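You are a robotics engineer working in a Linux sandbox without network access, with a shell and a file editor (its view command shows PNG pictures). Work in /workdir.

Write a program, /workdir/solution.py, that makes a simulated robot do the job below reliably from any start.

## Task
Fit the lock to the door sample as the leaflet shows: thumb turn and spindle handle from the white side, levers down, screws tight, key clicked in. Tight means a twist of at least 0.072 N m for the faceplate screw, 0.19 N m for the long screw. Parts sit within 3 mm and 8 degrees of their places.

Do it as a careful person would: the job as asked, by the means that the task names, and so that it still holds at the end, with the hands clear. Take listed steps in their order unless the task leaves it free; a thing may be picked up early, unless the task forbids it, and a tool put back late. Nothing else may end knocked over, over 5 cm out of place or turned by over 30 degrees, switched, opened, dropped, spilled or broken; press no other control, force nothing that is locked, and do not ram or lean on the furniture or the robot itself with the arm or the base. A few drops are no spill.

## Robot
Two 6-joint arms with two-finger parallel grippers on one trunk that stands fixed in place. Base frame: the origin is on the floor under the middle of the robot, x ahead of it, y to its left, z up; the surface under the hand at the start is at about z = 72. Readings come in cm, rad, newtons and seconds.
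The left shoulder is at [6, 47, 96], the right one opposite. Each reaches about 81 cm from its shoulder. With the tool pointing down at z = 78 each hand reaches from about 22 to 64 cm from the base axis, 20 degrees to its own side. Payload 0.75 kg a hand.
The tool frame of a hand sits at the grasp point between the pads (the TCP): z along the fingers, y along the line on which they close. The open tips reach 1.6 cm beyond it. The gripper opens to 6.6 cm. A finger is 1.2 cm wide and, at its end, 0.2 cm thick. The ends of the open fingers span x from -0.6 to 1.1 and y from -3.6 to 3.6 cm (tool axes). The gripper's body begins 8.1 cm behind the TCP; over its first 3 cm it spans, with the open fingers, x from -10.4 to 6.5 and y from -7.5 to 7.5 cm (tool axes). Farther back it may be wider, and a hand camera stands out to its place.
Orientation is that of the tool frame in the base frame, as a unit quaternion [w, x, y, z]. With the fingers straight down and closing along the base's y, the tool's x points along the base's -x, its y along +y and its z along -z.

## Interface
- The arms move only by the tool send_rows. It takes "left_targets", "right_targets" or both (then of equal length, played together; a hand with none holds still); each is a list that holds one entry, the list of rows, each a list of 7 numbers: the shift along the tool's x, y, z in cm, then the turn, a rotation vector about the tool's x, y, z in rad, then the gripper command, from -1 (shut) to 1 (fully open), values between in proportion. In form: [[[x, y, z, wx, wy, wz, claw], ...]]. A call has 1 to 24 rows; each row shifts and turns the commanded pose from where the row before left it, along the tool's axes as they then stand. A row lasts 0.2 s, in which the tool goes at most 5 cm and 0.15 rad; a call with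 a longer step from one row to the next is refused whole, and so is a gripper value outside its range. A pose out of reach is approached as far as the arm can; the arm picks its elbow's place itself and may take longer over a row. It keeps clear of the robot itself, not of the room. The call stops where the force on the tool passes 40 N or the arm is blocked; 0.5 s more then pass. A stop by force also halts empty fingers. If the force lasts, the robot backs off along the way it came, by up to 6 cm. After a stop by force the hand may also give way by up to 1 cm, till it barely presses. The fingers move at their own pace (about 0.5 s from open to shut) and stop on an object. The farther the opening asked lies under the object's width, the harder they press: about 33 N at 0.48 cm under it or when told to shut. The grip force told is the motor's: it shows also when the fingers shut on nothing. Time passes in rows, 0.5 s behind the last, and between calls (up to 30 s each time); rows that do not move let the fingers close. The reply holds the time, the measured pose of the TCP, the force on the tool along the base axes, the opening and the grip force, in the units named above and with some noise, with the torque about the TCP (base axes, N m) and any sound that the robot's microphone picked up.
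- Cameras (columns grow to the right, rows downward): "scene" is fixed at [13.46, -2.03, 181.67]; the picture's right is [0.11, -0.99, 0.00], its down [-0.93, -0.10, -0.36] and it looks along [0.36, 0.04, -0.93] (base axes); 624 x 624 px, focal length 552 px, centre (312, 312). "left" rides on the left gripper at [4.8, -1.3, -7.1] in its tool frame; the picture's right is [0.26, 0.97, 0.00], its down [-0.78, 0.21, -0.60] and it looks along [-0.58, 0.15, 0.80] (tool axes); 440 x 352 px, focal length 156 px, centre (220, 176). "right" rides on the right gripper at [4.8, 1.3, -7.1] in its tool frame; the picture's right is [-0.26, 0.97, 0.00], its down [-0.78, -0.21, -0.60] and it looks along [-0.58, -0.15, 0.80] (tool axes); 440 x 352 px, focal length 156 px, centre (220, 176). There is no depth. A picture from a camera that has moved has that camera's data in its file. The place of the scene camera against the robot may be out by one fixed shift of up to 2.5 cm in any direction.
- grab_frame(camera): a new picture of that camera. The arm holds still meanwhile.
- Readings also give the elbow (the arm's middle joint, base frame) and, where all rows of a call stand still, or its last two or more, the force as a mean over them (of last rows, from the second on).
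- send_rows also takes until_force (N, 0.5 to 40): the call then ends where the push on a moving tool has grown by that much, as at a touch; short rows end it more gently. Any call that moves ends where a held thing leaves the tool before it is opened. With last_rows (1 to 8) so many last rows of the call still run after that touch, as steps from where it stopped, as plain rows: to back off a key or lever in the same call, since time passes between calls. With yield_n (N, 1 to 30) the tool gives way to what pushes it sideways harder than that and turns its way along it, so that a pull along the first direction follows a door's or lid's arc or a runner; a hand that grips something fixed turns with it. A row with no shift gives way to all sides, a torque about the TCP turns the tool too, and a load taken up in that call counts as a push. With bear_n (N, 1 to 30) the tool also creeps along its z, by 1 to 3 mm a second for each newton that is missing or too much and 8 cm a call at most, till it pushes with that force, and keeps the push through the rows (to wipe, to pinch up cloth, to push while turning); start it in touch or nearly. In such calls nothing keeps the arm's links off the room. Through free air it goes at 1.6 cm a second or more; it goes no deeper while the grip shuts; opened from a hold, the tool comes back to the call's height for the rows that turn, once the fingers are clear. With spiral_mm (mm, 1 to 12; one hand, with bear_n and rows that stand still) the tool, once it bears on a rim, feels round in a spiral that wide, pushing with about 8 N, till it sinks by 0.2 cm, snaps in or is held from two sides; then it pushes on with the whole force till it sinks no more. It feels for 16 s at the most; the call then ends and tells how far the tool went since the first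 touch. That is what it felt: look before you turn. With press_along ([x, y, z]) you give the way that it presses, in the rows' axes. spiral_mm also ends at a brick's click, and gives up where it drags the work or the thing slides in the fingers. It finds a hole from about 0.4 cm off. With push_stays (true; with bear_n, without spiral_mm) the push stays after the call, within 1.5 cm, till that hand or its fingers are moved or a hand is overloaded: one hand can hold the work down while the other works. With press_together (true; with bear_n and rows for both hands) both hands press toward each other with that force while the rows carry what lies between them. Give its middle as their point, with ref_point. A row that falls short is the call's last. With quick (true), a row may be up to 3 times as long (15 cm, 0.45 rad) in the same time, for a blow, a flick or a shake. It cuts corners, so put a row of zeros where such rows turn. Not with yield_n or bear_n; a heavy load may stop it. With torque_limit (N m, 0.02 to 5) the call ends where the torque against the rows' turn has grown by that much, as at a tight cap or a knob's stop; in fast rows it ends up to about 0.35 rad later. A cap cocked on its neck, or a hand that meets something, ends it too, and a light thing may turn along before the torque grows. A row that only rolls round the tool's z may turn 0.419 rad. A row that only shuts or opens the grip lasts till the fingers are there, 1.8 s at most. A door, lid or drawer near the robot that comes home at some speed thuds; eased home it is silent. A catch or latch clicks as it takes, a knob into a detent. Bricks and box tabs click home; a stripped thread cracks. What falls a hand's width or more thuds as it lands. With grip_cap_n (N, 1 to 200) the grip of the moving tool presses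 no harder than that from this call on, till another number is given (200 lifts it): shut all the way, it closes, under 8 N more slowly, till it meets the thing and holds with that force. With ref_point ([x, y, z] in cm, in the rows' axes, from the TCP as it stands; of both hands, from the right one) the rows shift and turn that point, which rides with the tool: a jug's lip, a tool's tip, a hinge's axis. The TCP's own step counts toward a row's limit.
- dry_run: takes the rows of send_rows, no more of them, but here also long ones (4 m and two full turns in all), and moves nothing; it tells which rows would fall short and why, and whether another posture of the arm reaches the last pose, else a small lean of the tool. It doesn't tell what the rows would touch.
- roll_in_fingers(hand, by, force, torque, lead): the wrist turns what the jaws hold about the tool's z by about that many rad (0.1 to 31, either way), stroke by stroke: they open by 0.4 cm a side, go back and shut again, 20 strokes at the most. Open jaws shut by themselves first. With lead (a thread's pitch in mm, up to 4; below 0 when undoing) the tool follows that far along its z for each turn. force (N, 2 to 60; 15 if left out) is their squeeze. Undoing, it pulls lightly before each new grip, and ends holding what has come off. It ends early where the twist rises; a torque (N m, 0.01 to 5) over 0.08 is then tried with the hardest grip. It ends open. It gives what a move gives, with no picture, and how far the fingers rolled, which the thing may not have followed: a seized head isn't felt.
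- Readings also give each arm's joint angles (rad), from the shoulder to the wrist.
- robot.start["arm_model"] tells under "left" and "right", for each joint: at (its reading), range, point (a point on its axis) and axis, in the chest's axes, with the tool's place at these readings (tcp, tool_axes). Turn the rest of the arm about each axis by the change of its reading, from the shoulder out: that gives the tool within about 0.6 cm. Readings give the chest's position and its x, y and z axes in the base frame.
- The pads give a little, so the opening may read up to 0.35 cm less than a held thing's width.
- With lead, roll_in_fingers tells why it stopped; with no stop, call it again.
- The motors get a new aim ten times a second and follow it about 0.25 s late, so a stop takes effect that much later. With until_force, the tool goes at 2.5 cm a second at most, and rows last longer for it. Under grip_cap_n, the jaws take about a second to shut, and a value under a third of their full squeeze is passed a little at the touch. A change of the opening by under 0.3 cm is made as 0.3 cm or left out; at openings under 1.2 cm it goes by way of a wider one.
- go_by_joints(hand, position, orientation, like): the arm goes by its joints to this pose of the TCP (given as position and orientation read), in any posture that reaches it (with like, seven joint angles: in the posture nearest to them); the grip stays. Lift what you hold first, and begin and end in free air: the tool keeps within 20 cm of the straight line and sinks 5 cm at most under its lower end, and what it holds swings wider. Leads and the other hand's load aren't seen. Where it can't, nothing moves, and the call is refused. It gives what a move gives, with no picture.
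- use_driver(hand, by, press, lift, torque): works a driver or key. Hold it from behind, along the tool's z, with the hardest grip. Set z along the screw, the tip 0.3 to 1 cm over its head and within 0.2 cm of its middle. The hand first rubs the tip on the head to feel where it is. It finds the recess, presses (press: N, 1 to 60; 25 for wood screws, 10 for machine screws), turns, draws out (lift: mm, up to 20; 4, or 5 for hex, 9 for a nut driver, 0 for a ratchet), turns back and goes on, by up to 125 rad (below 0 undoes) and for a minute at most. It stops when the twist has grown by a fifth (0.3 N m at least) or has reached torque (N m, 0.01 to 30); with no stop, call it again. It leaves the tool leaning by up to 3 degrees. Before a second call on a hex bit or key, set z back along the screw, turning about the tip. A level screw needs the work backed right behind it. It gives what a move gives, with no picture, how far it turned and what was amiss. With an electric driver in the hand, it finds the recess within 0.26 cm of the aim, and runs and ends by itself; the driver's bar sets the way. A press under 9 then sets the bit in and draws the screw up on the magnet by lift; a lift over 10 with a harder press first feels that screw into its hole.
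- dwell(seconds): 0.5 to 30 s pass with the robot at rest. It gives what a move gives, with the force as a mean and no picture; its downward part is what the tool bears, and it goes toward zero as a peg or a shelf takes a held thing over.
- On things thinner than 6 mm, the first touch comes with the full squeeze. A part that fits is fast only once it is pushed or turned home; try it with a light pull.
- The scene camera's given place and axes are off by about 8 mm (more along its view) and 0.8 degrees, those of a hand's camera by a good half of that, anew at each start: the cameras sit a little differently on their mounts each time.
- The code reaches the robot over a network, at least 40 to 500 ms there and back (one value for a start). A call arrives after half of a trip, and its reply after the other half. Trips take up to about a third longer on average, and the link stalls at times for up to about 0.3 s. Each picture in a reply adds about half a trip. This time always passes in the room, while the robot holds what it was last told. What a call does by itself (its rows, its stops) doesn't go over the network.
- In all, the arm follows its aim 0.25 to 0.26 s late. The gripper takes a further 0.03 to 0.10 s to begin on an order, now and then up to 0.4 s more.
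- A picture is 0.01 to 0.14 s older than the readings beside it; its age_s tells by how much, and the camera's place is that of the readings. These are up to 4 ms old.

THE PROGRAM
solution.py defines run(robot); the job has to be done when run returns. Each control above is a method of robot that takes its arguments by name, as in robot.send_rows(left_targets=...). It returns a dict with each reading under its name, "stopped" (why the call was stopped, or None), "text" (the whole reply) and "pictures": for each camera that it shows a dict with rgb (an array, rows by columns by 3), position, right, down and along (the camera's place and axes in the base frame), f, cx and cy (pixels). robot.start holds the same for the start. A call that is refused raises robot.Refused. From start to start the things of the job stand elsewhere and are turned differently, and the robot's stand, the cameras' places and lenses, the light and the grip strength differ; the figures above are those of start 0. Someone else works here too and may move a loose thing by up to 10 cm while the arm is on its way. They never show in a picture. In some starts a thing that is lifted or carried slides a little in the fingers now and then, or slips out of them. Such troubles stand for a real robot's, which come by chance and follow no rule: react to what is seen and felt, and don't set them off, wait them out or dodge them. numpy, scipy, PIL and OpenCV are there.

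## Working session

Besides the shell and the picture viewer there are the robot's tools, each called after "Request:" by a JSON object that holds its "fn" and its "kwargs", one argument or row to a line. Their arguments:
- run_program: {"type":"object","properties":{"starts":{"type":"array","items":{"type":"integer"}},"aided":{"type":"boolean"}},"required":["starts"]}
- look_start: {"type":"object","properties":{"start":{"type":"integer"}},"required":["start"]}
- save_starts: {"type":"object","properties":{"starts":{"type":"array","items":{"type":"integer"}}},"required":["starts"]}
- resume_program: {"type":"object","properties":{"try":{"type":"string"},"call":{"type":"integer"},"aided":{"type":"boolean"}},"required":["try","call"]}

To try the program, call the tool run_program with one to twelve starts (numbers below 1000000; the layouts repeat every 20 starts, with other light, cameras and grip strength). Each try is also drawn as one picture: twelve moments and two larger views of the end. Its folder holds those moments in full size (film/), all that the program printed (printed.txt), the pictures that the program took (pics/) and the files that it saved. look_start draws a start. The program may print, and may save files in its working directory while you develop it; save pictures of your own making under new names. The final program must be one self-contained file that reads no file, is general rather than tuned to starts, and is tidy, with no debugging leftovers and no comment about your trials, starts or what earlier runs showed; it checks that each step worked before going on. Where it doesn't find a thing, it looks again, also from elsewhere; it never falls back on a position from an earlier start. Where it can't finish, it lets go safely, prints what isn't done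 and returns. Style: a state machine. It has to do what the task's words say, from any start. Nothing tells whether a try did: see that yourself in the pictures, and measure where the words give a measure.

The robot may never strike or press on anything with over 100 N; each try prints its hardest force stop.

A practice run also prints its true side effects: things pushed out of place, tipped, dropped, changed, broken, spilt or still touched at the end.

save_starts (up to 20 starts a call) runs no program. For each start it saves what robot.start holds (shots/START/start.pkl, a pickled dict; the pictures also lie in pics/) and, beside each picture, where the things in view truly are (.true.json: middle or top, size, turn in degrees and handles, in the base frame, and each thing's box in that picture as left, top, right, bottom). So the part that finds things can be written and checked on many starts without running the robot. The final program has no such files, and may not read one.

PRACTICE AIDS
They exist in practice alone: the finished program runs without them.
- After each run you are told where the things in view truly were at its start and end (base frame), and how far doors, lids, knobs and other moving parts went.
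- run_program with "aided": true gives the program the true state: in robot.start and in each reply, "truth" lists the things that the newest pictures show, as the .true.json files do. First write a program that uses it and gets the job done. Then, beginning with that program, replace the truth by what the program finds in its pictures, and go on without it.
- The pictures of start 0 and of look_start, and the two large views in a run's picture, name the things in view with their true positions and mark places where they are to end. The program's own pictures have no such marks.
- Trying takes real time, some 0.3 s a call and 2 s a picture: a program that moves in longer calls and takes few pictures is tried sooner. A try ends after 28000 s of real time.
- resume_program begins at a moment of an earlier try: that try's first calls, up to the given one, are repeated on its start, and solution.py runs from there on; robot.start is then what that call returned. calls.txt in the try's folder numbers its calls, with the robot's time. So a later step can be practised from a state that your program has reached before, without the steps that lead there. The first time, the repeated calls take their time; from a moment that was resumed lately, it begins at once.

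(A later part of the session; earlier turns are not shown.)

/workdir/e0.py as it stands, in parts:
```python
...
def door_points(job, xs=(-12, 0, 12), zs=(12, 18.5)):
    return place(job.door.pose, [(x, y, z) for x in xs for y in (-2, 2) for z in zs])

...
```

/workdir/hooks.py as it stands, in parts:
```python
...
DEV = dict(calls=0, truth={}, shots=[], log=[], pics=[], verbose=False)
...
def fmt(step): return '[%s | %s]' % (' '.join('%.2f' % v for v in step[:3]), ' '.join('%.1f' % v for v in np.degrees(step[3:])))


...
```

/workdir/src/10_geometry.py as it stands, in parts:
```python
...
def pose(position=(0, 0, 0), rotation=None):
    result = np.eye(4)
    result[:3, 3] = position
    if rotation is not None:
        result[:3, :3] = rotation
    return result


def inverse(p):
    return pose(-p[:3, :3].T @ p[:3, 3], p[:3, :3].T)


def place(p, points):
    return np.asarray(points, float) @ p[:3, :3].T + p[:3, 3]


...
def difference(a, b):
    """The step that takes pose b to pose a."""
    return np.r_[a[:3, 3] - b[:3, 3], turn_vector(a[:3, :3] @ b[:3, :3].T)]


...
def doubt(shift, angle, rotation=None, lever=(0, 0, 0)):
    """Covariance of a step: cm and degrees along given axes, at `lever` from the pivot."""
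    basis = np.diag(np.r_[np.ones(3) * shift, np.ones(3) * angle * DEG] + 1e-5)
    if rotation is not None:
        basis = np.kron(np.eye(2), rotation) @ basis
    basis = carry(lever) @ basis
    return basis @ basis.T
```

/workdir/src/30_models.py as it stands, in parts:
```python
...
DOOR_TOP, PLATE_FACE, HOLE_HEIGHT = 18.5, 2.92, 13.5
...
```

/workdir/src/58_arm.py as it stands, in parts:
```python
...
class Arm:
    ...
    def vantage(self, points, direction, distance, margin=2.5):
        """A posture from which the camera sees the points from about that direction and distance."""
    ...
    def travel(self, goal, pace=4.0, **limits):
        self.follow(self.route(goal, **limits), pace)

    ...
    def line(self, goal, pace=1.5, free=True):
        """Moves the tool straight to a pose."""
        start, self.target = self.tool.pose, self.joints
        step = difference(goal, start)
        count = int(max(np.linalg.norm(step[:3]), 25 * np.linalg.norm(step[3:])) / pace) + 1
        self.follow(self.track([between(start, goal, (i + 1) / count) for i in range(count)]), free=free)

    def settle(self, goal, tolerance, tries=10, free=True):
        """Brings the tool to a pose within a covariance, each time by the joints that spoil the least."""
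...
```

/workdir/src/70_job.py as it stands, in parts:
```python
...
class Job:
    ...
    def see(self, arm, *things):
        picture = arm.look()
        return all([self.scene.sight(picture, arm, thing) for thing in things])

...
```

```bash
cd /workdir && cat src/70_job.py hooks.py e0.py e1.py mk.py
```

```text
# ----------------------------------------------------------------------------
# The job.
# ----------------------------------------------------------------------------

def lying(shift, angle):
    """Doubt about a thing that stands on the bench, in base axes."""
    return doubt([shift, shift, 0.03], [0.1, 0.1, angle])


class Job:
    def __init__(self, robot):
        self.scene = scene = Scene()
        self.left, self.right = Arm(robot, scene, "left"), Arm(robot, scene, "right")
        self.door = Thing(scene, "door", door_shape())
        self.lock = Thing(scene, "lock", lock_shape())
        self.holder = Thing(scene, "holder", block_shape((-5, -3, 0), (5, 3, 4)))
        self.cylinder = Thing(scene, "cylinder", cylinder_shape())
        self.key = Thing(scene, "key", key_shape())
        self.driver = Thing(scene, "driver", driver_shape())
        self.block = Thing(scene, "block", block_shape((-3.5, -5.25, 0), (3.5, 5.25, 7)))
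        self.stand = Thing(scene, "stand", block_shape((-2, -6, -4.5), (2, 6, 0)))
        self.spindle = Thing(scene, "spindle handle", handle_shape(True))
        self.socket = Thing(scene, "socket handle", handle_shape(False))
        self.screws = [Thing(scene, "screw", screw_shape(length)) for length in (2.4, 2.4, 5.8)]
        self.fingers = Thing(scene, "fingers", Shape())
        for arm in scene.arms:
            self.check_camera(arm, robot.start["pictures"][arm.name])

    def check_camera(self, arm, data):
        """The fingers show how the camera sits on the hand."""
        self.fingers.shape = finger_shape(arm.opening)
        self.fingers.reset(arm.tool, np.eye(4), doubt(0.005, 0.02))
        return self.scene.sight(Picture(data, arm.camera.pose), arm, self.fingers)

    def see(self, arm, *things):
        picture = arm.look()
        return all([self.scene.sight(picture, arm, thing) for thing in things])

    def choose(self, arm, thing, grasps, opening, later=(), prefer=0.0, back=4.0):
        """The grasp that leaves the most room, now and at the thing's later places, and the posture before it."""
        grasps = np.array(grasps)
        tools = np.stack([thing.pose @ grasps @ pose(-back * Z), *(where @ grasps for where in (thing.pose, *later))], 1)
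        joints = arm.solve(tools)
        valid = leeway(joints).min(-1) > 0
        gap = np.full(valid.shape, -np.inf)
        gap[valid] = arm.clearance(joints[valid][:, :2], (), opening, alone=True).min(-1)
        if later:
            gap[valid] = np.minimum(gap[valid], arm.clearance(joints[valid][:, 2:], [thing], opening, alone=True).min(-1))
        merit = 8 * np.minimum(leeway(joints), 0.35).min(-1) + 4 * np.minimum(np.abs(joints[..., 4]), 0.4).min(-1)
        merit += np.minimum(gap, 1.5) + 3 * np.minimum(gap, 0) + prefer
        merit -= 0.15 * np.abs(joints[..., 3]).max(-1) + 0.1 * np.abs(joints[..., 5]).max(-1)
        merit[~valid] = -np.inf
        way, index = np.unravel_index(np.argmax(merit), merit.shape)
        if not gap[way, index] > -0.6:
            raise Trouble(f"the {arm.name} arm finds no way to take the {thing.name}")
        return grasps[index], joints[way, index, 0]

    def take(self, arm, thing, grasp, standoff, opening, width, **options):
        """Goes to the standoff, looks, closes in and shuts the fingers on a thing of that width."""
        arm.grip(opening)
        arm.travel(standoff)
        for back in (2.0, 0.0):
            if not self.see(arm, thing):
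                raise Trouble(f"the {thing.name} is not where it was")
            arm.line(thing.pose @ grasp @ pose(-back * Z))
        arm.settle(thing.pose @ grasp, doubt(0.12, 1.5), tries=4)
        if abs(arm.grip(0, **options) + 0.1 - width) > 0.35:
            raise Trouble(f"the fingers missed the {thing.name}")
        thing.hand_to(arm.tool)
        arm.load = thing

    def let_go(self, arm, opening, parent=None):
        arm.load.hand_to(parent)
        arm.load = None
        arm.grip(opening)


def pinch(point, approach, closing, depth=1.1):
    """The tool's pose with a point between the fingertips, `depth` beyond the tool's centre."""
    rotation = axes(approach, np.cross(closing, approach))
    return pose(np.asarray(point) - rotation @ [0.35, 0, depth], rotation)


def fan(point, closing, level, angles, depth=1.1):
    """Pinches that come from a level direction or steeper, with the hand either way up."""
    return [pinch(point, np.cos(a * DEG) * level - np.sin(a * DEG) * Z, side * closing, depth)
            for a in angles for side in (1, -1)]


# ---------------- development hooks ----------------
import pickle, io, os, time, traceback, base64
np.set_printoptions(precision=2, suppress=True, linewidth=170)
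DEV = dict(calls=0, truth={}, shots=[], log=[], pics=[], verbose=False)


class Counted:
    def __init__(s, robot): s._r = robot; s.start = robot.start; s.Refused = robot.Refused
    def __getattr__(s, n):
        f = getattr(s._r, n)
        def g(**k):
            r = f(**k); DEV['calls'] += 1; DEV['clock'] = r.get('clock', DEV.get('clock'))
            for t in r.get('truth') or []: DEV['truth'][t['name']] = t
            if n != 'grab_frame':
                extra = [l for l in r['text'].split('\n') if not l.startswith(('left_', 'right_', 'clock', 'chest', 'truth', 'left joints allow', 'right joints allow'))]
                if extra: print('  [%d] %s' % (DEV['calls'], ' | '.join(extra)[:400]))
            return r
        return g


class Pk(pickle.Pickler):
    def persistent_id(s, o):
        if isinstance(o, Counted): return 'robot'
        if isinstance(o, type) and globals().get(o.__name__) is o and o.__module__ == __name__: return o.__name__
    def reducer_override(s, o):
        if type(o).__module__ == __name__ and not isinstance(o, type) and hasattr(o, '__dict__') and not callable(o):
            return object.__new__, (type(o),), o.__dict__
        return NotImplemented


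def unpickle(data, robot=None):
    u = pickle.Unpickler(io.BytesIO(data)); u.persistent_load = lambda n: robot if n == 'robot' else globals()[n]
    return u.load()


def checkpoint(job, name):
    with open('ck_%s.pkl' % name, 'wb') as f: Pk(f).dump(dict(job=job, calls=DEV['calls'], truth=DEV['truth']))
    print('== %s  call %d  t=%s  cpu %.0f' % (name, DEV['calls'], DEV.get('clock'), time.process_time()))


def fmt(step): return '[%s | %s]' % (' '.join('%.2f' % v for v in step[:3]), ' '.join('%.1f' % v for v in np.degrees(step[3:])))


def draw(picture, shape, where, solids, label):
    S = Sighting(picture, shape, where, solids); H, W = picture.free.shape; px = S.pixels
    box = (0, 0, W, H) if len(px) < 3 else (max(0, int(px[:, 0].min()) - 20), max(0, int(px[:, 1].min()) - 20), min(W, int(px[:, 0].max()) + 20), min(H, int(px[:, 1].max()) + 20))
    s = min(440 / (box[2] - box[0]), 330 / (box[3] - box[1]))
    im = cv2.resize(picture.rgb.astype(np.uint8)[box[1]:box[3], box[0]:box[2]], None, fx=s, fy=s, interpolation=cv2.INTER_CUBIC)
    if len(px) >= 3:
        o, c = S.measure(2)
        for (u, v), oo, cc in zip(px, o, c):
            cv2.circle(im, (int(((u - box[0] + .5) * s - .5) * 8), int(((v - box[1] + .5) * s - .5) * 8)), 6, (0, 255, 0) if abs(oo) < .8 and cc > .4 else (255, 0, 255), -1, cv2.LINE_AA, 3)
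    cv2.putText(im, label, (3, 14), 0, .45, (0, 0, 0), 3); cv2.putText(im, label, (3, 14), 0, .45, (255, 255, 0), 1)
    return im


_fit = Scene.fit
def _logged_fit(self, picture, arm, thing):
    fit, spread = _fit(self, picture, arm, thing); step = difference(fit.pose, thing.pose); n = len(DEV['shots']) + DEV.get('shot0', 0)
    chi = np.sqrt(step @ np.linalg.solve(spread, step))
    print('  fit%d c%d %s %s sup %.2f ext %.0f %s chi %.1f' % (n, DEV['calls'], arm.name[0], thing.name, fit.support, fit.extent, fmt(step), chi))
    solids = self.solids(without=[thing]) + arm.other.solids()
    os.makedirs('fits', exist_ok=True)
    cv2.imwrite('fits/%03d.jpg' % n, draw(picture, thing.shape, fit.pose, solids, '%d %s %s %.2f' % (n, arm.name[0], thing.name, fit.support))[:, :, ::-1], [1, 93]); DEV['shots'].append(n)
    DEV['pics'].append(dict(n=n, rgb=picture.rgb.astype(np.uint8), free=np.packbits(picture.free), camera=picture.camera, name=thing.name, guess=thing.pose, spread=spread, pose=fit.pose, support=fit.support, solids=solids, arm=arm.name, tool=arm.tool.pose))
    return fit, spread
Scene.fit = _logged_fit


def snap(arm, name):
    cv2.imwrite('%s.png' % name, arm.look().rgb.astype(np.uint8)[:, :, ::-1])


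def true_pose(name):
    T = DEV['truth']; t = T[name]; c = np.array(t['centre'], float); R = turn(Z * (t['yaw'] + 90) * DEG)
    if name == 'lock cylinder':
        R = turn(Z * (T['cylinder rest']['yaw'] + 90) * DEG); return pose(c + R @ [.5, -1.3, 0], R)
    if name == 'door key': return pose(c + R @ [0, .15, 0], R)
    if name == 'spindle handle': return pose(c, turn(Z * t['yaw'] * DEG) @ turn(-Y * np.pi / 2)) @ pose((0, 1, 4.95))
    if name == 'socket handle': return pose(c, turn(Z * (t['yaw'] + 180) * DEG) @ turn(Y * np.pi / 2)) @ pose((0, -2.8, 4.95))
    c[2] = {'mortise lock': 80.3, 'electric cross screwdriver': 72.6, 'screw stand': 76.5}.get(name, 72)
    return pose(c, R)


def run(robot):
    robot = Counted(robot)
    for t in robot.start.get('truth') or []: DEV['truth'][t['name']] = t
    try:
        if RESUME:
            saved = unpickle(base64.b64decode(RESUME), robot); job = saved['job']; DEV['calls'] = saved['calls']; DEV['truth'] = saved['truth']
        else:
            job = Job(robot)
        develop(job)
    except Exception:
        print(traceback.format_exc()[-1500:])
    finally:
        pickle.dump(DEV['pics'], open('fits.pkl', 'wb')); pickle.dump(DEV['log'], open('log.pkl', 'wb'))
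        print('cpu %.0f' % time.process_time())
NAMES = {'door': 'door sample', 'lock': 'mortise lock', 'holder': 'lock holder', 'cylinder': 'lock cylinder', 'key': 'door key', 'driver': 'electric cross screwdriver', 'block': 'tool block', 'stand': 'screw stand', 'spindle': 'spindle handle', 'socket': 'socket handle'}
def survey(job):
    pics = []
    for arm in job.scene.arms:
        g = -arm.sense
        for p in ([40, 20 * g, 106], [46, 36 * g, 106]):
            arm.follow([arm.nearest(pose(p, axes(-Z, -X)), arm.joints)]); arm.look()
    for a, n in NAMES.items():
        t = getattr(job, a); where = true_pose(n); B = both(where[:3, :3])
        t.reset(None, where, B.T @ lying(.3, 2) @ B); t.known = True
    for s, y, z in zip(job.screws, (4, 0, -4), (1.45, 1.45, 1.75)):
        s.reset(job.stand, pose((0, y, z)), doubt(.02, [.5, .5, 0])); s.known = True
    D = job.door.pose
    pts = place(D, [(x, y, z) for x in (-12, 0, 12) for y in (-2, 2) for z in (12, 18.5)])
    for arm in job.scene.arms:
        g = -arm.sense
        for d, r in (([.3, -.6 * g, -.7], 22), ([.1, -.9 * g, -.3], 20)):
            arm.travel(arm.vantage(pts, d, r)); job.see(arm, job.door)
        print(arm.name, 'offsets', np.degrees(arm.links.offsets), 'sag', arm.friction.sag * 1e3, 'drag', arm.friction.drag * 1e3)
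        arm.travel(arm.nearest(pose([36, 36 * g, 106], axes(-Z, -X)), np.array([.3, .3, 1.3, 0, 1.5, .3])))

def home(arm):
    g = -arm.sense
    arm.travel(arm.nearest(pose([34, 40 * g, 108], axes(-Z, -X)), np.array([.3, .3, 1.3, 0, 1.5, .3])))

def door_points(job, xs=(-12, 0, 12), zs=(12, 18.5)):
    return place(job.door.pose, [(x, y, z) for x in xs for y in (-2, 2) for z in zs])

def drag(job, x):
    door = job.door; arm = job.left if door.pose[1, 3] > 1 else job.right
    shift = (x - door.pose[0, 3]) * X
    grasp, standoff = job.choose(arm, door, fan((-12, 0, 11), Y, X, (35, 42, 50)), 6.6, [shifted(door.pose, shift)])
    job.take(arm, door, grasp, standoff, 6.6, 3.94)
    print('left', arm.haul(shifted(arm.tool.pose, shift), 30, force=4))
    p0 = arm.tool.pose; arm.rest(); print('rest', fmt(difference(arm.tool.pose, p0)), arm.force, DEV['clock']); job.let_go(arm, 6.6); door.reset(None, pose(np.r_[door.pose[:2, 3], BENCH], turn(Z * heading(door.pose))), lying(.3, 2))
    arm.line(arm.tool.pose @ pose(-4 * Z))
    arm.travel(arm.vantage(door_points(job), [.3, .6 * arm.sense, -.7], 22)); job.see(arm, door); print('door', door.pose[:3, 3], np.degrees(heading(door.pose)))

def grid(thing, n=24):
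    b = thing.shape.balls(thing.pose)[:, :3]; return b[::max(1, len(b) // n)]
def develop(job):
    survey(job); drag(job, 47.5); checkpoint(job, 'dragged')
    arm, eye, door, lock = job.left, job.right, job.door, job.lock
    home(eye)
    arm.travel(arm.vantage(grid(lock), lock.pose[:3, :3] @ [0, -.6, -.8], 17)); job.see(arm, lock)
    at = lambda h: door.pose @ pose((0, 0, DOOR_TOP + h))
    grasp, standoff = job.choose(arm, lock, fan((-.385, 0, 1.15), X, -Y, (25, 35, 45, 55), .9), 5.2, [at(11), at(0)]); print(grasp, standoff)
    job.take(arm, lock, grasp, standoff, 5.2, 3.53); print('w', arm.opening)
    lock.loosen(doubt(.1, 2))
    arm.line(shifted(arm.tool.pose, 6 * Z), free=False); job.see(arm, lock)
    arm.travel(arm.nearest(at(11) @ inverse(lock.local), arm.joints), pace=3, tilt=20); checkpoint(job, 'lockheld')
    pts = np.vstack([door_points(job, (-11, 0, 11), (18.5,)), place(at(8), [(-7.5, 0, -7.4), (7.5, 0, -7.4), (-11, 0, 0), (11, 0, 0)])])
    eye.travel(eye.vantage(pts, [.3, .8, -.55], 17))
    tol = doubt([.06, .05, .25], [2, .8, .35], lever=(0, 0, 8.5))
    for h in (9.5, 8.3, 7.8):
        job.see(eye, door, lock); print('miss', fmt(difference(at(h), lock.pose)), 'sd', fmt(np.sqrt(np.diag(lock.spread(door)))))
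        goal = at(h) @ inverse(lock.local); c = DEV['calls']
        arm.line(goal); print(arm.settle(goal, tol), DEV['calls'] - c, fmt(difference(goal, arm.tool.pose)))
    job.see(eye, door, lock); print('miss', fmt(difference(at(h), lock.pose))); checkpoint(job, 'lockover')
    for h in (7.4, 7.0, 6.6, 6.2, 5.5, 4.5, 3.5, 2.5, 1.5, .8, .4, 0, -.3):
        goal = at(h) @ inverse(lock.local); arm.lean(goal, np.zeros(3), ahead=True); miss = difference(goal, arm.tool.pose)
        print(h, fmt(miss), arm.force)
        if miss[2] < -.6: break
    lock.loosen(doubt(.1, 1)); job.see(eye, lock); print('miss', fmt(difference(at(0), lock.pose)))
    if miss[2] > -.6 or h < .5:
        arm.relax(); job.let_go(arm, 5.2, door); arm.line(arm.tool.pose @ pose(-4 * Z)); lock.loosen(doubt(.1, .5)); job.see(eye, lock); print('miss', fmt(difference(at(0), lock.pose)))
        checkpoint(job, 'lockin')
import sys,glob,base64,pickle,re
# mk.py [exp.py] [runs/NNN/ck_name.pkl]  -> solution.py ; no args -> final build
src=''.join(open(f).read() for f in sorted(glob.glob('/workdir/src/*.py')))
if len(sys.argv)>1:
    res='None'
    if len(sys.argv)>2:
        d=open(sys.argv[2],'rb').read(); res=repr(base64.b64encode(d).decode())
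        run,name=re.match(r'(.*)/ck_(.*)\.pkl',sys.argv[2]).groups()
        print([l for l in open(run+'/printed.txt') if l.startswith('== '+name+' ')])
    src+=open('/workdir/hooks.py').read()+'\n\n'+open('/workdir/e0.py').read()+open(sys.argv[1]).read()+'\nRESUME='+res+'\n'
compile(src,'solution.py','exec'); open('/workdir/solution.py','w').write(src)
```

```bash
cd /workdir && cat src/40_vision.py src/50_scene.py e2.py
```

```text
# ----------------------------------------------------------------------------
# Vision: fitting shapes to the edges of a picture.
# ----------------------------------------------------------------------------

class Picture:
    """A picture, the pose of its camera, and the part of it that the fingers leave free."""
    TURNS = 16

    def __init__(self, data, camera):
        self.rgb = np.asarray(data["rgb"], np.float32)
        self.camera = camera
        self.f, self.centre = data["f"], np.array([data["cx"], data["cy"]]) - 0.5
        self.free = np.ones(self.rgb.shape[:2], bool)
        red, green, blue = np.moveaxis(self.rgb, 2, 0)
        light = (red + green + blue) / 3
        self.gain = 130 / (cv2.GaussianBlur(light, (0, 0), 5) + 40)
        self.channels = cv2.GaussianBlur(np.dstack([light, 1.2 * (red - blue), 1.2 * (red - green)]), (0, 0), 0.6)
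        smooth = cv2.GaussianBlur(self.channels, (0, 0), 0.7)
        self.slopes = [cv2.Sobel(smooth, cv2.CV_32F, dx, 1 - dx, scale=0.125) * self.gain[..., None] for dx in (1, 0)]
        self.maps = {}

    @property
    def eye(self):
        return self.camera[:3, 3]

    def project(self, points):
        local = (points - self.eye) @ self.camera[:3, :3]
        depth = np.maximum(local[..., 2], 0.3)
        return self.centre + self.f * local[..., :2] / depth[..., None], depth

    def ray(self, pixel):
        return self.camera[:3, :3] @ np.r_[(np.asarray(pixel) - self.centre) / self.f, 1.0]

    def shows(self, pixels, border=3):
        height, width = self.free.shape
        u, v = np.round(pixels[..., 0]).astype(int), np.round(pixels[..., 1]).astype(int)
        inside = (u >= border) & (u < width - border) & (v >= border) & (v < height - border)
        return inside & self.free[np.clip(v, 0, height - 1), np.clip(u, 0, width - 1)]

    def cover(self, points, margin):
        """Marks the hull of the points as hidden."""
        blind = np.zeros(self.free.shape, np.uint8)
        cv2.fillConvexPoly(blind, cv2.convexHull(self.project(points)[0].astype(np.int32)), 1)
        self.free &= cv2.dilate(blind, np.ones((2 * margin + 1,) * 2, np.uint8)) == 0

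    @staticmethod
    def strength(slope, cue):
        """How much a slope across an edge looks like the expected one, from 0 to 1."""
        size = np.sqrt((slope ** 2).sum(-1))
        signed = np.maximum(1.2 * (slope * CUES[cue]).sum(-1), 0.3 * size)
        return np.where(cue == ANY, size, signed)

    def edge_maps(self, cue, sector, spreads):
        """For one kind and direction of edge: how near such an edge is, at several spreads."""
        if (cue, sector) not in self.maps:
            c, s = np.cos(2 * np.pi * sector / self.TURNS), np.sin(2 * np.pi * sector / self.TURNS)
            across = self.slopes[0] * np.float32(c) + self.slopes[1] * np.float32(s)
            along = self.slopes[1] * np.float32(c) - self.slopes[0] * np.float32(s)
            value = self.strength(across, cue) - np.sqrt((along ** 2).sum(-1)) - 1
            value = np.maximum(value, 0).astype(np.float32)
            peak = cv2.dilate(value, np.ones((3, 3), np.uint8))
            value = value / (peak + 5) * value / (peak + 1e-3)
            value[~self.free] = 0.25
            layers = []
            for spread in spreads:
                wide = cv2.dilate(value, np.ones((2 * (spread // 2) + 1,) * 2, np.uint8))
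                layers.append((255 * cv2.blur(wide, (spread | 1,) * 2)).astype(np.uint8))
            self.maps[cue, sector] = np.array(layers)
        return self.maps[cue, sector]


class Sighting:
    """The edge points that a picture should show of a shape at a pose."""

    def __init__(self, picture, shape, where, solids=()):
        self.picture, self.origin = picture, where[:3, 3]
        rotation = where[:3, :3]
        rows, keep = shape.edges_from(place(inverse(where), picture.eye))
        points = place(where, rows[:, :3])
        pixels, depth = picture.project(points)
        keep &= (depth > 1.5) & picture.shows(pixels)
        keep[keep] = ~hidden(picture.eye, points[keep], shape.solids_at(where) + list(solids))
        self.index = np.flatnonzero(keep)
        rows, self.points, self.pixels = rows[keep], points[keep], pixels[keep]
        ahead = (np.eye(3)[:2] * picture.f - (self.pixels - picture.centre)[..., None] * Z) / depth[keep, None, None]
        ahead = ahead @ picture.camera[:3, :3].T
        self.flow = np.concatenate([ahead, np.cross((self.points - self.origin)[:, None], ahead)], 2)
        tangent = np.einsum("nij,nj->ni", ahead, rows[:, 3:6] @ rotation.T)
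        outward = np.einsum("nij,nj->ni", ahead, rows[:, 6:9] @ rotation.T)
        self.normals = unit(tangent[:, ::-1] * [1, -1])
        self.normals[(self.normals * outward).sum(1) < 0] *= -1
        self.cues = rows[:, 9].astype(int)
        self.weights = rows[:, 10] * np.minimum(np.linalg.norm(tangent, axis=1) * rows[:, 11] / 3, 1.5)
        self.across = np.einsum("ni,nij->nj", self.normals, self.flow)

    def search(self, covariance, rng, count=3):
        """The steps within the covariance that best lay the points on edges, best first."""
        spreads = (15, 9, 5, 3, 1)
        share = np.cumsum(self.weights) / self.weights.sum()
        chosen = np.searchsorted(share, (np.arange(200) + 0.5) / 200)
        angles = np.arctan2(self.normals[chosen, 1], self.normals[chosen, 0])
        sectors = np.round(angles / (2 * np.pi) * Picture.TURNS).astype(int) % Picture.TURNS
        sectors = np.where(self.cues[chosen] == ANY, sectors % (Picture.TURNS // 2), sectors)
        kinds, kind = np.unique(self.cues[chosen] * Picture.TURNS + sectors, return_inverse=True)
        maps = np.array([self.picture.edge_maps(*divmod(k, Picture.TURNS), spreads) for k in kinds])
        flow, across = self.flow[chosen].reshape(-1, 6), self.across[chosen]
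        prior, metric = np.linalg.inv(covariance), across.T @ across / len(across)
        limit = np.array(maps.shape[:1:-1]) - 1
        steps = np.vstack([np.zeros(6), rng.normal(size=(5000, 6)) @ np.linalg.cholesky(covariance).T * 1.2])
        reach = np.sqrt(np.trace(metric @ covariance))
        for level, spread in enumerate(spreads):
            if spread > 2 * reach + 3:
                continue
            for _ in range(2):
                pixels = self.pixels[chosen] + (steps @ flow.T).reshape(len(steps), -1, 2)
                u, v = np.moveaxis(np.clip(pixels + 0.5, 0, limit).astype(np.int32), 2, 0)
                score = maps[kind, level, v, u].mean(1) / 255 - 0.002 * ((steps @ prior) * steps).sum(1)
                best = self.distinct(steps[np.argsort(-score)[:600]], metric, 0.3 * spread, 100)
                scatter = np.linalg.cholesky(np.linalg.inv(prior * 4 + metric * 6 / (0.5 * spread + 0.5) ** 2))
                steps = np.vstack([best, np.repeat(best, 2000 // len(best), 0)])
                steps[len(best):] += rng.normal(size=(len(steps) - len(best), 6)) @ scatter.T
        return self.distinct(best, metric, 1.5, count)

    @staticmethod
    def distinct(steps, metric, apart, count):
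        """The first steps that differ from each other by so many pixels."""
        inner = steps @ metric @ steps.T
        near = np.diag(inner)[:, None] + np.diag(inner) - 2 * inner < apart ** 2
        left, taken = np.ones(len(steps), bool), []
        while left.any() and len(taken) < count:
            taken.append(left.argmax())
            left &= ~near[taken[-1]]
        return steps[taken]

    def measure(self, reach):
        """For each point: how far off the nearest fitting edge is, in pixels, and how clear."""
        offsets = np.arange(-reach - 1, reach + 1.01, 0.5)
        line = self.pixels[:, None] + offsets[:, None] * self.normals[:, None]
        side = (self.normals[:, ::-1] * [1, -1])[:, None]
        profile = sum(cv2.remap(self.picture.channels, (line + k * side).astype(np.float32), None, cv2.INTER_CUBIC,
                                borderMode=cv2.BORDER_REPLICATE) for k in (-1, 0, 1)) / 3
        u, v = np.round(self.pixels).astype(int).T
        slope = (profile[:, 2:] - profile[:, :-2]) * self.picture.gain[v, u, None, None]
        value = Picture.strength(slope, self.cues[:, None])
        before, here, after = value[:, :-2], value[:, 1:-1], value[:, 2:]
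        offsets = offsets[2:-2]
        merit = np.where((here > before) & (here >= after), here, 0) * np.exp(-0.5 * (offsets / (0.6 * reach)) ** 2)
        rows, best = np.arange(len(value)), merit.argmax(1)
        before, here, after = before[rows, best], here[rows, best], after[rows, best]
        offset = offsets[best] + np.clip(0.25 * (after - before) / (2 * here - before - after + 1e-6), -0.3, 0.3)
        clarity = np.where(merit[rows, best] > 0, here ** 2 / (here ** 2 + 36), 0)
        return offset, clarity


class Fit:
    """A shape's pose in a picture, what the picture tells of it, and the share of its edges found."""

    def __init__(self, where, information=None, support=0.0, extent=0.0):
        self.pose, self.support, self.extent = where, support, extent
        self.information = np.zeros((6, 6)) if information is None else information
        self.covariance = None


def refine(picture, shape, start, guess, covariance, solids):
    """Draws the shape from a start pose onto the nearest edges; guess and covariance are the prior."""
    prior, where, result = np.linalg.inv(covariance), start, Fit(start)
    for reach in (4, 3, 2, 2):
        sighting = Sighting(picture, shape, where, solids)
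        if sighting.weights.sum() < 3:
            return Fit(guess)
        offset, clarity = sighting.measure(reach)
        step, back = np.zeros(6), difference(guess, where)
        for scale in (0.5, 0.35, 0.25, 0.25):
            agreement = 1 / (1 + ((offset - sighting.across @ step) / (scale * reach)) ** 2)
            weighted = sighting.across.T * (sighting.weights * clarity * agreement)
            information = weighted @ sighting.across
            step = np.linalg.solve(information + prior, weighted @ offset + prior @ back)
        where = nudged(where, step)
        found = clarity * np.exp(-0.5 * ((offset - sighting.across @ step) / 0.8) ** 2)
        result = Fit(where, information, np.average(found, weights=sighting.weights), sighting.weights.sum())
    result.covariance = np.linalg.inv(result.information + prior)
    return result


def fit_shape(picture, shape, guess, covariance, solids=()):
    """The pose near the guess at which the shape fits the picture best."""
    rng, prior = np.random.default_rng(0), np.linalg.inv(covariance)

    def merit(fit):
        step = difference(fit.pose, guess)
        return fit.support - 0.003 * step @ prior @ step

    best = refine(picture, shape, guess, guess, covariance, solids)
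    for narrowing in (1.0, 0.1):
        start = guess if narrowing == 1 else best.pose
        sighting = Sighting(picture, shape, start, solids)
        if sighting.weights.sum() < 3:
            break
        fits = [refine(picture, shape, nudged(start, step), guess, covariance, solids)
                for step in sighting.search(covariance * narrowing, rng)]
        best = max(fits + [best], key=merit)
        if np.abs(sighting.across @ difference(best.pose, start)).max() < 6:
            break
    return best


# ----------------------------------------------------------------------------
# The scene: a tree of frames whose errors one Kalman filter keeps track of.
# ----------------------------------------------------------------------------

def both(rotation):
    return np.kron(np.eye(2), rotation)


class Frame:
    """A pose relative to a parent frame; its error is a step in the parent's axes."""

    def __init__(self, scene, parent, local, covariance):
        self.scene, self.parent, self.local = scene, parent, local
        self.slot = scene.enrol(self, covariance)

    @property
    def pose(self):
        return self.local if self.parent is None else self.parent.pose @ self.local

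    def inherited(self, parent):
        """The parent's axes, and how the errors of the scene move this frame by way of that parent."""
        if parent is None:
            return np.eye(3), np.zeros((6, len(self.scene.covariance)))
        above = parent.pose
        return above[:3, :3], carry(self.pose[:3, 3] - above[:3, 3]) @ parent.effect()

    def own_effect(self):
        return np.eye(6)

    def effect(self, against=None):
        """How the errors of the scene move this frame, in base axes; or move it against another."""
        rotation, result = self.inherited(self.parent)
        result[:, self.slot] += both(rotation) @ self.own_effect()
        return result if against is None else result - self.inherited(against)[1]

    def spread(self, against=None):
        effect = self.effect(against)
        return effect @ self.scene.covariance @ effect.T

    def correct(self, step):
        self.local = nudged(self.local, step)

    def loosen(self, covariance):
        """Adds doubt, given in the frame's own axes."""
        turned = both(self.local[:3, :3])
        self.scene.covariance[self.slot, self.slot] += turned @ covariance @ turned.T

    def reset(self, parent, local, covariance):
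        """Forgets all that was known of the frame."""
        self.parent, self.local = parent, local
        self.scene.covariance[self.slot] = self.scene.covariance[:, self.slot] = 0
        self.loosen(covariance)

    def hand_to(self, parent):
        """From now on the frame moves with another parent."""
        rotation, inherited = self.inherited(parent)
        change = np.eye(len(self.scene.covariance))
        change[self.slot] = both(rotation.T) @ (self.effect() - inherited)
        self.scene.covariance = change @ self.scene.covariance @ change.T
        self.local, self.parent = self.pose if parent is None else inverse(parent.pose) @ self.pose, parent


class Thing(Frame):
    def __init__(self, scene, name, shape):
        super().__init__(scene, None, np.eye(4), doubt(0, 0))
        self.name, self.shape, self.known = name, shape, False

    def solids(self):
        return self.shape.solids_at(self.pose) if self.known else []


class Scene:
    def __init__(self):
        self.frames, self.arms, self.covariance = [], [], np.zeros((0, 0))

    def enrol(self, frame, covariance):
        slot = slice(len(self.covariance), len(self.covariance) + 6)
        self.covariance = np.pad(self.covariance, (0, 6))
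        self.covariance[slot, slot] = covariance
        self.frames.append(frame)
        return slot

    def solids(self, without=()):
        return [solid for frame in self.frames if isinstance(frame, Thing) and frame not in without
                for solid in frame.solids()]

    def update(self, effect, prior, step, posterior):
        """Takes in that the errors' effect, which had the prior, is now this step with the posterior."""
        gain = self.covariance @ effect.T @ np.linalg.inv(prior)
        self.covariance -= gain @ (prior - posterior) @ gain.T
        self.covariance = (self.covariance + self.covariance.T) / 2
        for frame in self.frames:
            frame.correct(gain[frame.slot] @ step)

    def tie(self, frame, against, where, covariance):
        """Takes in that a frame lies at a pose, as seen from another, within a covariance in base axes."""
        effect = frame.effect(against)
        spread = effect @ self.covariance @ effect.T
        self.update(effect, spread + covariance, difference(where, frame.pose), np.zeros((6, 6)))

    def fit(self, picture, arm, thing):
        """Fits a thing to a picture of an arm's camera, near to where it is believed to be."""
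        picture.camera = arm.camera.pose
        spread = thing.spread(arm.camera) + doubt(0.015, 0.08)
        solids = self.solids(without=[thing]) + arm.other.solids()
        return fit_shape(picture, thing.shape, thing.pose, spread, solids), spread

    def sight(self, picture, arm, thing, least=0.5):
        """Learns from a picture where a thing is; tells whether the picture showed it."""
        fit, spread = self.fit(picture, arm, thing)
        seen = fit.support >= least and fit.extent >= 8
        if seen:
            self.update(thing.effect(arm.camera), spread, difference(fit.pose, thing.pose), fit.covariance)
            picture.camera = arm.camera.pose
        return seen
import re
def develop(job):
    arm = job.left; r = arm.robot
    arm.other.follow([np.array([-.5, 0, 1.3, 0, 1.5, 0])])
    def probe(tag, way, A, step):
        cur = arm.command; rows = []
        seq = list(way) + [shifted(A, np.array(step) * k) for k in range(24 - len(way))]
        for T in seq:
            c = inverse(cur) @ T; rows.append([*c[:3, 3].tolist(), *turn_vector(c[:3, :3]).tolist(), 1]); cur = T
        t = r._r.dry_run(left_targets=[rows])['text']
        m = re.search(r'row[s]? (\d+)', t); k = int(m.group(1)) - 1 if m else None
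        if k is None: print(tag, 'free', t[:80].replace('\n', ' ')); return
        q = arm.nearest(seq[k], arm.joints); piv = chain(-1, q)[2] + arm.shoulder[:3, 3]
        print(tag, k, seq[k][:3, 3], 'wrist', piv[3], t[:170].replace('\n', ' '))
    DN = axes(-Z, -X)
    probe('top y10', [], pose((8, 10, 112), DN), (0, 0, -1))
    probe('top y22', [], pose((12, 22, 112), DN), (0, 0, -1))
    probe('top y0', [], pose((6, 0, 112), DN), (0, 0, -1))
    for z in (76, 82, 88, 94):
        probe('front z%d' % z, [], pose((36, 10, z), DN), (-1, 0, 0))
    probe('front y40', [], pose((40, 40, 78), DN), (-1, 0, 0))
    probe('front y55', [], pose((40, 55, 78), DN), (-1, 0, 0))
    for z in (80, 86, 92):
        for a in (0, 25, 45):
            probe('fwd z%d a%d' % (z, a), [], pose((48, 5, z), axes([np.cos(a * DEG), 0, -np.sin(a * DEG)], -Z)), (-1, 0, 0))
    for z in (80, 88):
        probe('back z%d' % z, [], pose((30, 10, z), axes([-.5, 0, -.85], X)), (-1, 0, 0))
```

View /workdir/start0/pics/000_scene.png

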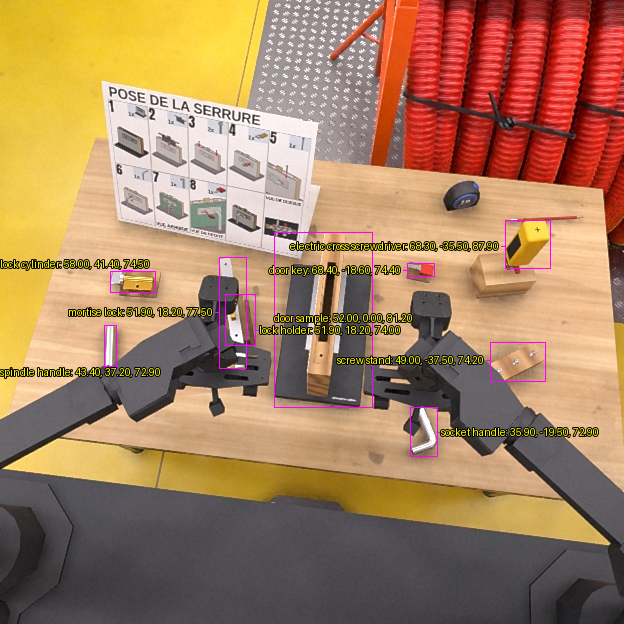

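```bash
cd /workdir && ls runs; ls runs/014_start2; cat runs/014_start2/printed.txt | tail -60
```

```text
002_start1
003_start0
004_start0
005_start0
006_start0
007_start0
008_start0
008_start11
008_start18
009_start0
010_start0
011_start2
012_start2
013_start2
014_start2
calls.txt
film
film.png
fits
fits.pkl
log.pkl
pics
printed.txt
solution.py
  fit0 c0 l fingers sup 0.89 ext 250 [0.54 -0.43 -0.17 | -0.0 0.2 -0.1] chi 1.9
  fit1 c0 r fingers sup 0.89 ext 244 [-0.14 0.82 -0.52 | -0.2 0.3 0.5] chi 2.8
  fit2 c10 l door sup 0.84 ext 628 [-0.67 -1.42 0.53 | -4.2 2.0 1.7] chi 2.6
  fit3 c12 l door sup 0.83 ext 472 [0.56 -0.15 0.29 | -0.8 -1.2 0.2] chi 1.7
left offsets [ 1.24 -0.04  0.59 -4.21  0.44  0.51] sag [ 2.53 -6.59  6.81  4.23 -4.35 -4.53] drag [ 0.79 11.38  6.07  4.26  3.76  3.41]
  fit4 c15 r door sup 0.88 ext 637 [0.17 -0.02 -0.01 | 0.4 0.4 -0.7] chi 0.4
  fit5 c17 r door sup 0.84 ext 510 [-0.05 0.05 0.10 | -0.3 0.2 0.2] chi 1.7
right offsets [ 0.13  0.61 -0.78 -0.29  0.27 -0.66] sag [ 2.17 -8.49 -1.21 -7.76 -2.8   2.13] drag [ 1.86 11.35  7.3   3.52  5.24  3.58]
  fit6 c22 l door sup 0.84 ext 225 [0.02 0.09 -0.07 | 0.0 0.1 -0.2] chi 1.0
  fit7 c24 l door sup 0.78 ext 195 [0.01 -0.02 0.02 | -0.0 -0.0 -0.1] chi 0.7
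  [38] left hand out of reach, approached as far as the arm can: row 1 (row 1: the arm would meet the robot's body; short by 0.5 cm and 0.0 rad)
Traceback (most recent call last):
  File "solution.py", line 1326, in run
    develop(job)
    ~~~~~~~^^^^^
  File "solution.py", line 1375, in develop
    survey(job); drag(job, 47.5); checkpoint(job, 'dragged')
                 ~~~~^^^^^^^^^^^
  File "solution.py", line 1367, in drag
    print('left', arm.haul(shifted(arm.tool.pose, shift), 30, force=4))
                  ~~~~~~~~^^^^^^^^^^^^^^^^^^^^^^^^^^^^^^^^^^^^^^^^^^^^
  File "solution.py", line 1130, in haul
    self.lean(stop, force)
    ~~~~~~~~~^^^^^^^^^^^^^
  File "solution.py", line 1119, in lean
    self.follow(self.track([goal]), torques=force @ self.tool.effect()[:3, self.links.slot] / 100, free=False)
    ~~~~~~~~~~~^^^^^^^^^^^^^^^^^^^^^^^^^^^^^^^^^^^^^^^^^^^^^^^^^^^^^^^^^^^^^^^^^^^^^^^^^^^^^^^^^^^^^^^^^^^^^^^
  File "solution.py", line 1073, in follow
    self.send(self.rows_to(aims, pace))
    ~~~~~~~~~^^^^^^^^^^^^^^^^^^^^^^^^^^
  File "solution.py", line 1054, in send
    raise Trouble(reply["stopped"] or f"the {self.name} arm fell short")
<run_path>.Trouble: the left arm fell short

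cpu 5
```

```bash
cd /workdir && sed -i "s/survey(job); drag(job, 47.5); checkpoint(job, 'dragged')/survey(job); checkpoint(job, 'surveyed')/" e1.py && python3 mk.py e1.py && cat fs.py
```

```text
import sys,glob,cv2
from sheet import sheet
run=glob.glob('runs/%03d*'%int(sys.argv[1].split('_')[0])+('start'+sys.argv[1].split('_')[1] if '_' in sys.argv[1] else ''))[0]; ims=[]
for a in sys.argv[2:]:
    if a.replace('-','').isdigit():
        r=[int(x) for x in a.split('-')]; ims+=[run+'/fits/%03d.jpg'%i for i in range(r[0],r[-1]+1)]
    else: ims+=sorted(glob.glob(run+'/'+a))
sheet([cv2.imread(f)[:,:,::-1] for f in ims],min(3,len(ims)))
```

Request:
{"fn": "run_program", "kwargs": {
  "starts": [0],
  "aided": true
}}

```text
start 0: the program ran to its end; ended at 89 s after 70 calls; force stops 0; side effects: wj case is still touched; picture: runs/015_start0/film.png
truly, at the start (base frame, cm): mortise lock middle [51.9, 18.2, 77.5], turned -72.0 degrees; lock cylinder middle [58.0, 41.4, 74.5], turned -154.0 degrees; spindle handle middle [43.4, 37.2, 72.9], turned 12.0 degrees; socket handle middle [35.9, -19.5, 72.9], turned 26.0 degrees; door key middle [68.4, -18.6, 74.4], turned -98.0 degrees; door sample middle [52.0, 0.0, 81.2], turned -90.0 degrees; lock holder middle [51.9, 18.2, 74.0], turned -72.0 degrees; screw stand middle [49.0, -37.5, 74.2], turned -57.0 degrees; electric cross screwdriver middle [68.3, -35.5, 87.9], turned -77.0 degrees
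truly, at the end (base frame, cm): mortise lock middle [51.9, 0.0, 95.5], turned -90.0 degrees; lock cylinder middle [58.0, 41.4, 74.5], turned -154.0 degrees; spindle handle middle [43.4, 37.2, 72.9], turned 12.0 degrees; socket handle middle [35.9, -19.5, 72.9], turned 26.0 degrees; door key middle [68.4, -18.6, 74.4], turned -98.0 degrees; door sample middle [52.0, 0.0, 81.2], turned -90.0 degrees; lock holder middle [51.6, 18.6, 74.0], turned -72.0 degrees; key rest middle [68.3, -18.7, 73.0], turned -98.0 degrees; electric cross screwdriver middle [68.3, -35.5, 87.9], turned -77.0 degrees; way bar (green end pushed in: it drives in; red: o middle [67.8, -35.6, 82.8], slid to 0.5 (shut -0.5, open 0.5); screw stand middle [49.0, -37.5, 74.2], turned -57.0 degrees; tool block middle [68.4, -35.5, 75.5], turned -77.0 degrees; leaflet middle [80.3, 26.9, 85.3], turned -96.0 degrees
truly, parts that move: way bar (green end pushed in: it drives in; red: o slides from -5 (shut) to 5 (open) mm: 5 at the start, 5 to 5 on the way, 5 at the end
3 | 0.4 0.2 -0.0] chi 1.5
  fit1 c0 r fingers sup 0.88 ext 258 [-0.41 0.68 0.10 | 0.2 0.3 0.0] chi 2.1
  fit2 c10 l door sup 0.87 ext 543 [-0.29 -0.61 0.29 | -1.4 -0.0 -1.7] chi 1.4
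  fit3 c12 l door sup 0.84 ext 433 [0.56 -0.68 0.47 | -1.4 -1.1 0.4] chi 2.2
left offsets [ 0.48 -0.35  0.51 -1.48 -0.36  2.72] sag [  1.21 -11.51   7.98  -0.76  -2.35  -4.35] drag [ 0.96 14.    7.57  3.95  4.48  3.39]
  fit4 c15 r door sup 0.80 ext 556 [0.36 0.80 0.28 | 1.4 -0.7 -1.3] chi 1.5
  fit5 c17 r door sup 0.84 ext 450 [-0.19 0.24 0.03 | -0.2 0.3 0.4] chi 2.3
right offsets [-0.2   0.62 -0.5  -0.37  1.43 -1.22] sag [  1.26 -18.41   4.12  -1.82  -1.55  -0.94] drag [ 1.04 10.07  6.41  4.01  3.72  3.08]
== surveyed  call 18  t=30.5  cpu 4
  fit6 c21 l lock sup 0.80 ext 365 [-0.11 0.12 0.12 | 0.1 -0.0 -0.0] chi 1.1
[[ 0.   -1.   -0.   -0.39]
 [-0.57  0.   -0.82  0.94]
 [ 0.82  0.   -0.57  1.38]
 [ 0.    0.    0.    1.  ]] [0.22 0.56 1.89 1.54 0.79 0.85]
  fit7 c25 l lock sup 0.80 ext 296 [0.03 -0.03 0.06 | 0.2 0.1 -0.0] chi 1.2
  fit8 c27 l lock sup 0.81 ext 289 [-0.02 -0.01 0.00 | 0.2 0.1 0.0] chi 1.1
w 3.57
  fit9 c31 l lock sup 0.80 ext 242 [0.05 -0.03 0.00 | 0.2 0.1 0.3] chi 0.5
== lockheld  call 32  t=55.4  cpu 6
  fit10 c34 r door sup 0.85 ext 532 [0.16 -0.11 0.05 | -0.1 0.1 -0.2] chi 1.7
  fit11 c34 r lock sup 0.92 ext 112 [0.09 0.01 -0.06 | -0.1 -0.0 -0.1] chi 1.0
miss [-0.15 -0.25 -0.43 | -1.0 -0.6 -0.3] sd [0.05 0.05 0.04 | 0.3 0.2 0.2]
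False 11 [-0.01 0.01 0.15 | -0.4 -0.4 0.2]
  fit12 c46 r door sup 0.84 ext 531 [-0.02 0.03 0.03 | 0.0 0.0 0.1] chi 1.5
  fit13 c46 r lock sup 0.90 ext 111 [-0.03 -0.00 -0.04 | -0.0 -0.0 0.0] chi 0.9
miss [0.03 0.01 -1.00 | -0.3 -0.4 0.2] sd [0.04 0.04 0.04 | 0.3 0.2 0.2]
False 11 [0.10 -0.01 0.40 | -0.5 -0.2 0.3]
  fit14 c58 r door sup 0.84 ext 414 [-0.00 0.01 0.01 | -0.0 0.0 0.0] chi 0.6
  fit15 c58 r lock sup 0.85 ext 228 [-0.02 0.03 0.03 | 0.3 0.0 -0.1] chi 1.5
miss [0.12 -0.05 -0.11 | -0.7 -0.2 0.4] sd [0.03 0.04 0.02 | 0.2 0.1 0.2]
True 8 [0.05 -0.01 0.12 | 0.1 0.3 0.0]
  fit16 c67 r door sup 0.84 ext 414 [-0.00 0.01 0.01 | -0.0 -0.0 0.0] chi 0.7
  fit17 c67 r lock sup 0.84 ext 243 [-0.01 -0.02 -0.00 | 0.2 0.0 -0.0] chi 0.8
miss [0.05 0.01 0.13 | -0.0 0.3 0.0]
== lockover  call 67  t=86.3  cpu 8
7.4 [0.11 -0.07 -0.26 | -0.2 0.1 0.2] [-10.7   6.9  -5.2]
7.0 [0.12 -0.04 -0.73 | 0.1 0.3 0.4] [-2.3  1.  -2. ]
  fit18 c70 r lock sup 0.84 ext 242 [0.00 -0.03 -0.01 | 0.4 0.0 -0.0] chi 0.5
miss [0.13 -0.01 -7.72 | -0.3 0.3 0.4]
cpu 8
```

```bash
cd /workdir && cat >> hooks.py <<'EOF'


_follow = Arm.follow
def _logged_follow(self, targets, *a, **k):
    before = self.joints; _follow(self, targets, *a, **k)
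    if DEV['verbose']:
        f = lambda v: ' '.join('%5.1f' % x for x in v * 1e3)
        print('   c%d want %s | got %s | lag %s' % (DEV['calls'], f(self.target - before), f(self.joints - before), f(self.aim - self.joints)))
Arm.follow = _logged_follow
EOF
cat > e3.py <<'EOF'
def develop(job):
    arm, eye, door, lock = job.left, job.right, job.door, job.lock
    at = lambda h: door.pose @ pose((0, 0, DOOR_TOP + h))
    pts = np.vstack([door_points(job, (-11, 0, 11), (18.5,)), place(at(8), [(-7.5, 0, -7.4), (7.5, 0, -7.4), (-11, 0, 0), (11, 0, 0)])])
    eye.travel(eye.vantage(pts, [.3, .8, -.55], 17))
    DEV['verbose'] = True
    print(arm.joints, arm.friction.sag * 1e3, arm.friction.drag * 1e3)
    tol = doubt([.06, .05, .25], [2, .8, .35], lever=(0, 0, 8.5))
    for h in (9.5, 8.3):
        job.see(eye, door, lock)
        goal = at(h) @ inverse(lock.local); c = DEV['calls']
        arm.line(goal); print(arm.settle(goal, tol), DEV['calls'] - c, fmt(difference(goal, arm.tool.pose)))
        print(arm.friction.sag * 1e3, arm.friction.drag * 1e3)
EOF
python3 mk.py e3.py runs/015_start0/ck_lockheld.pkl
```

```text
['== lockheld  call 32  t=55.4  cpu 6\n']
```

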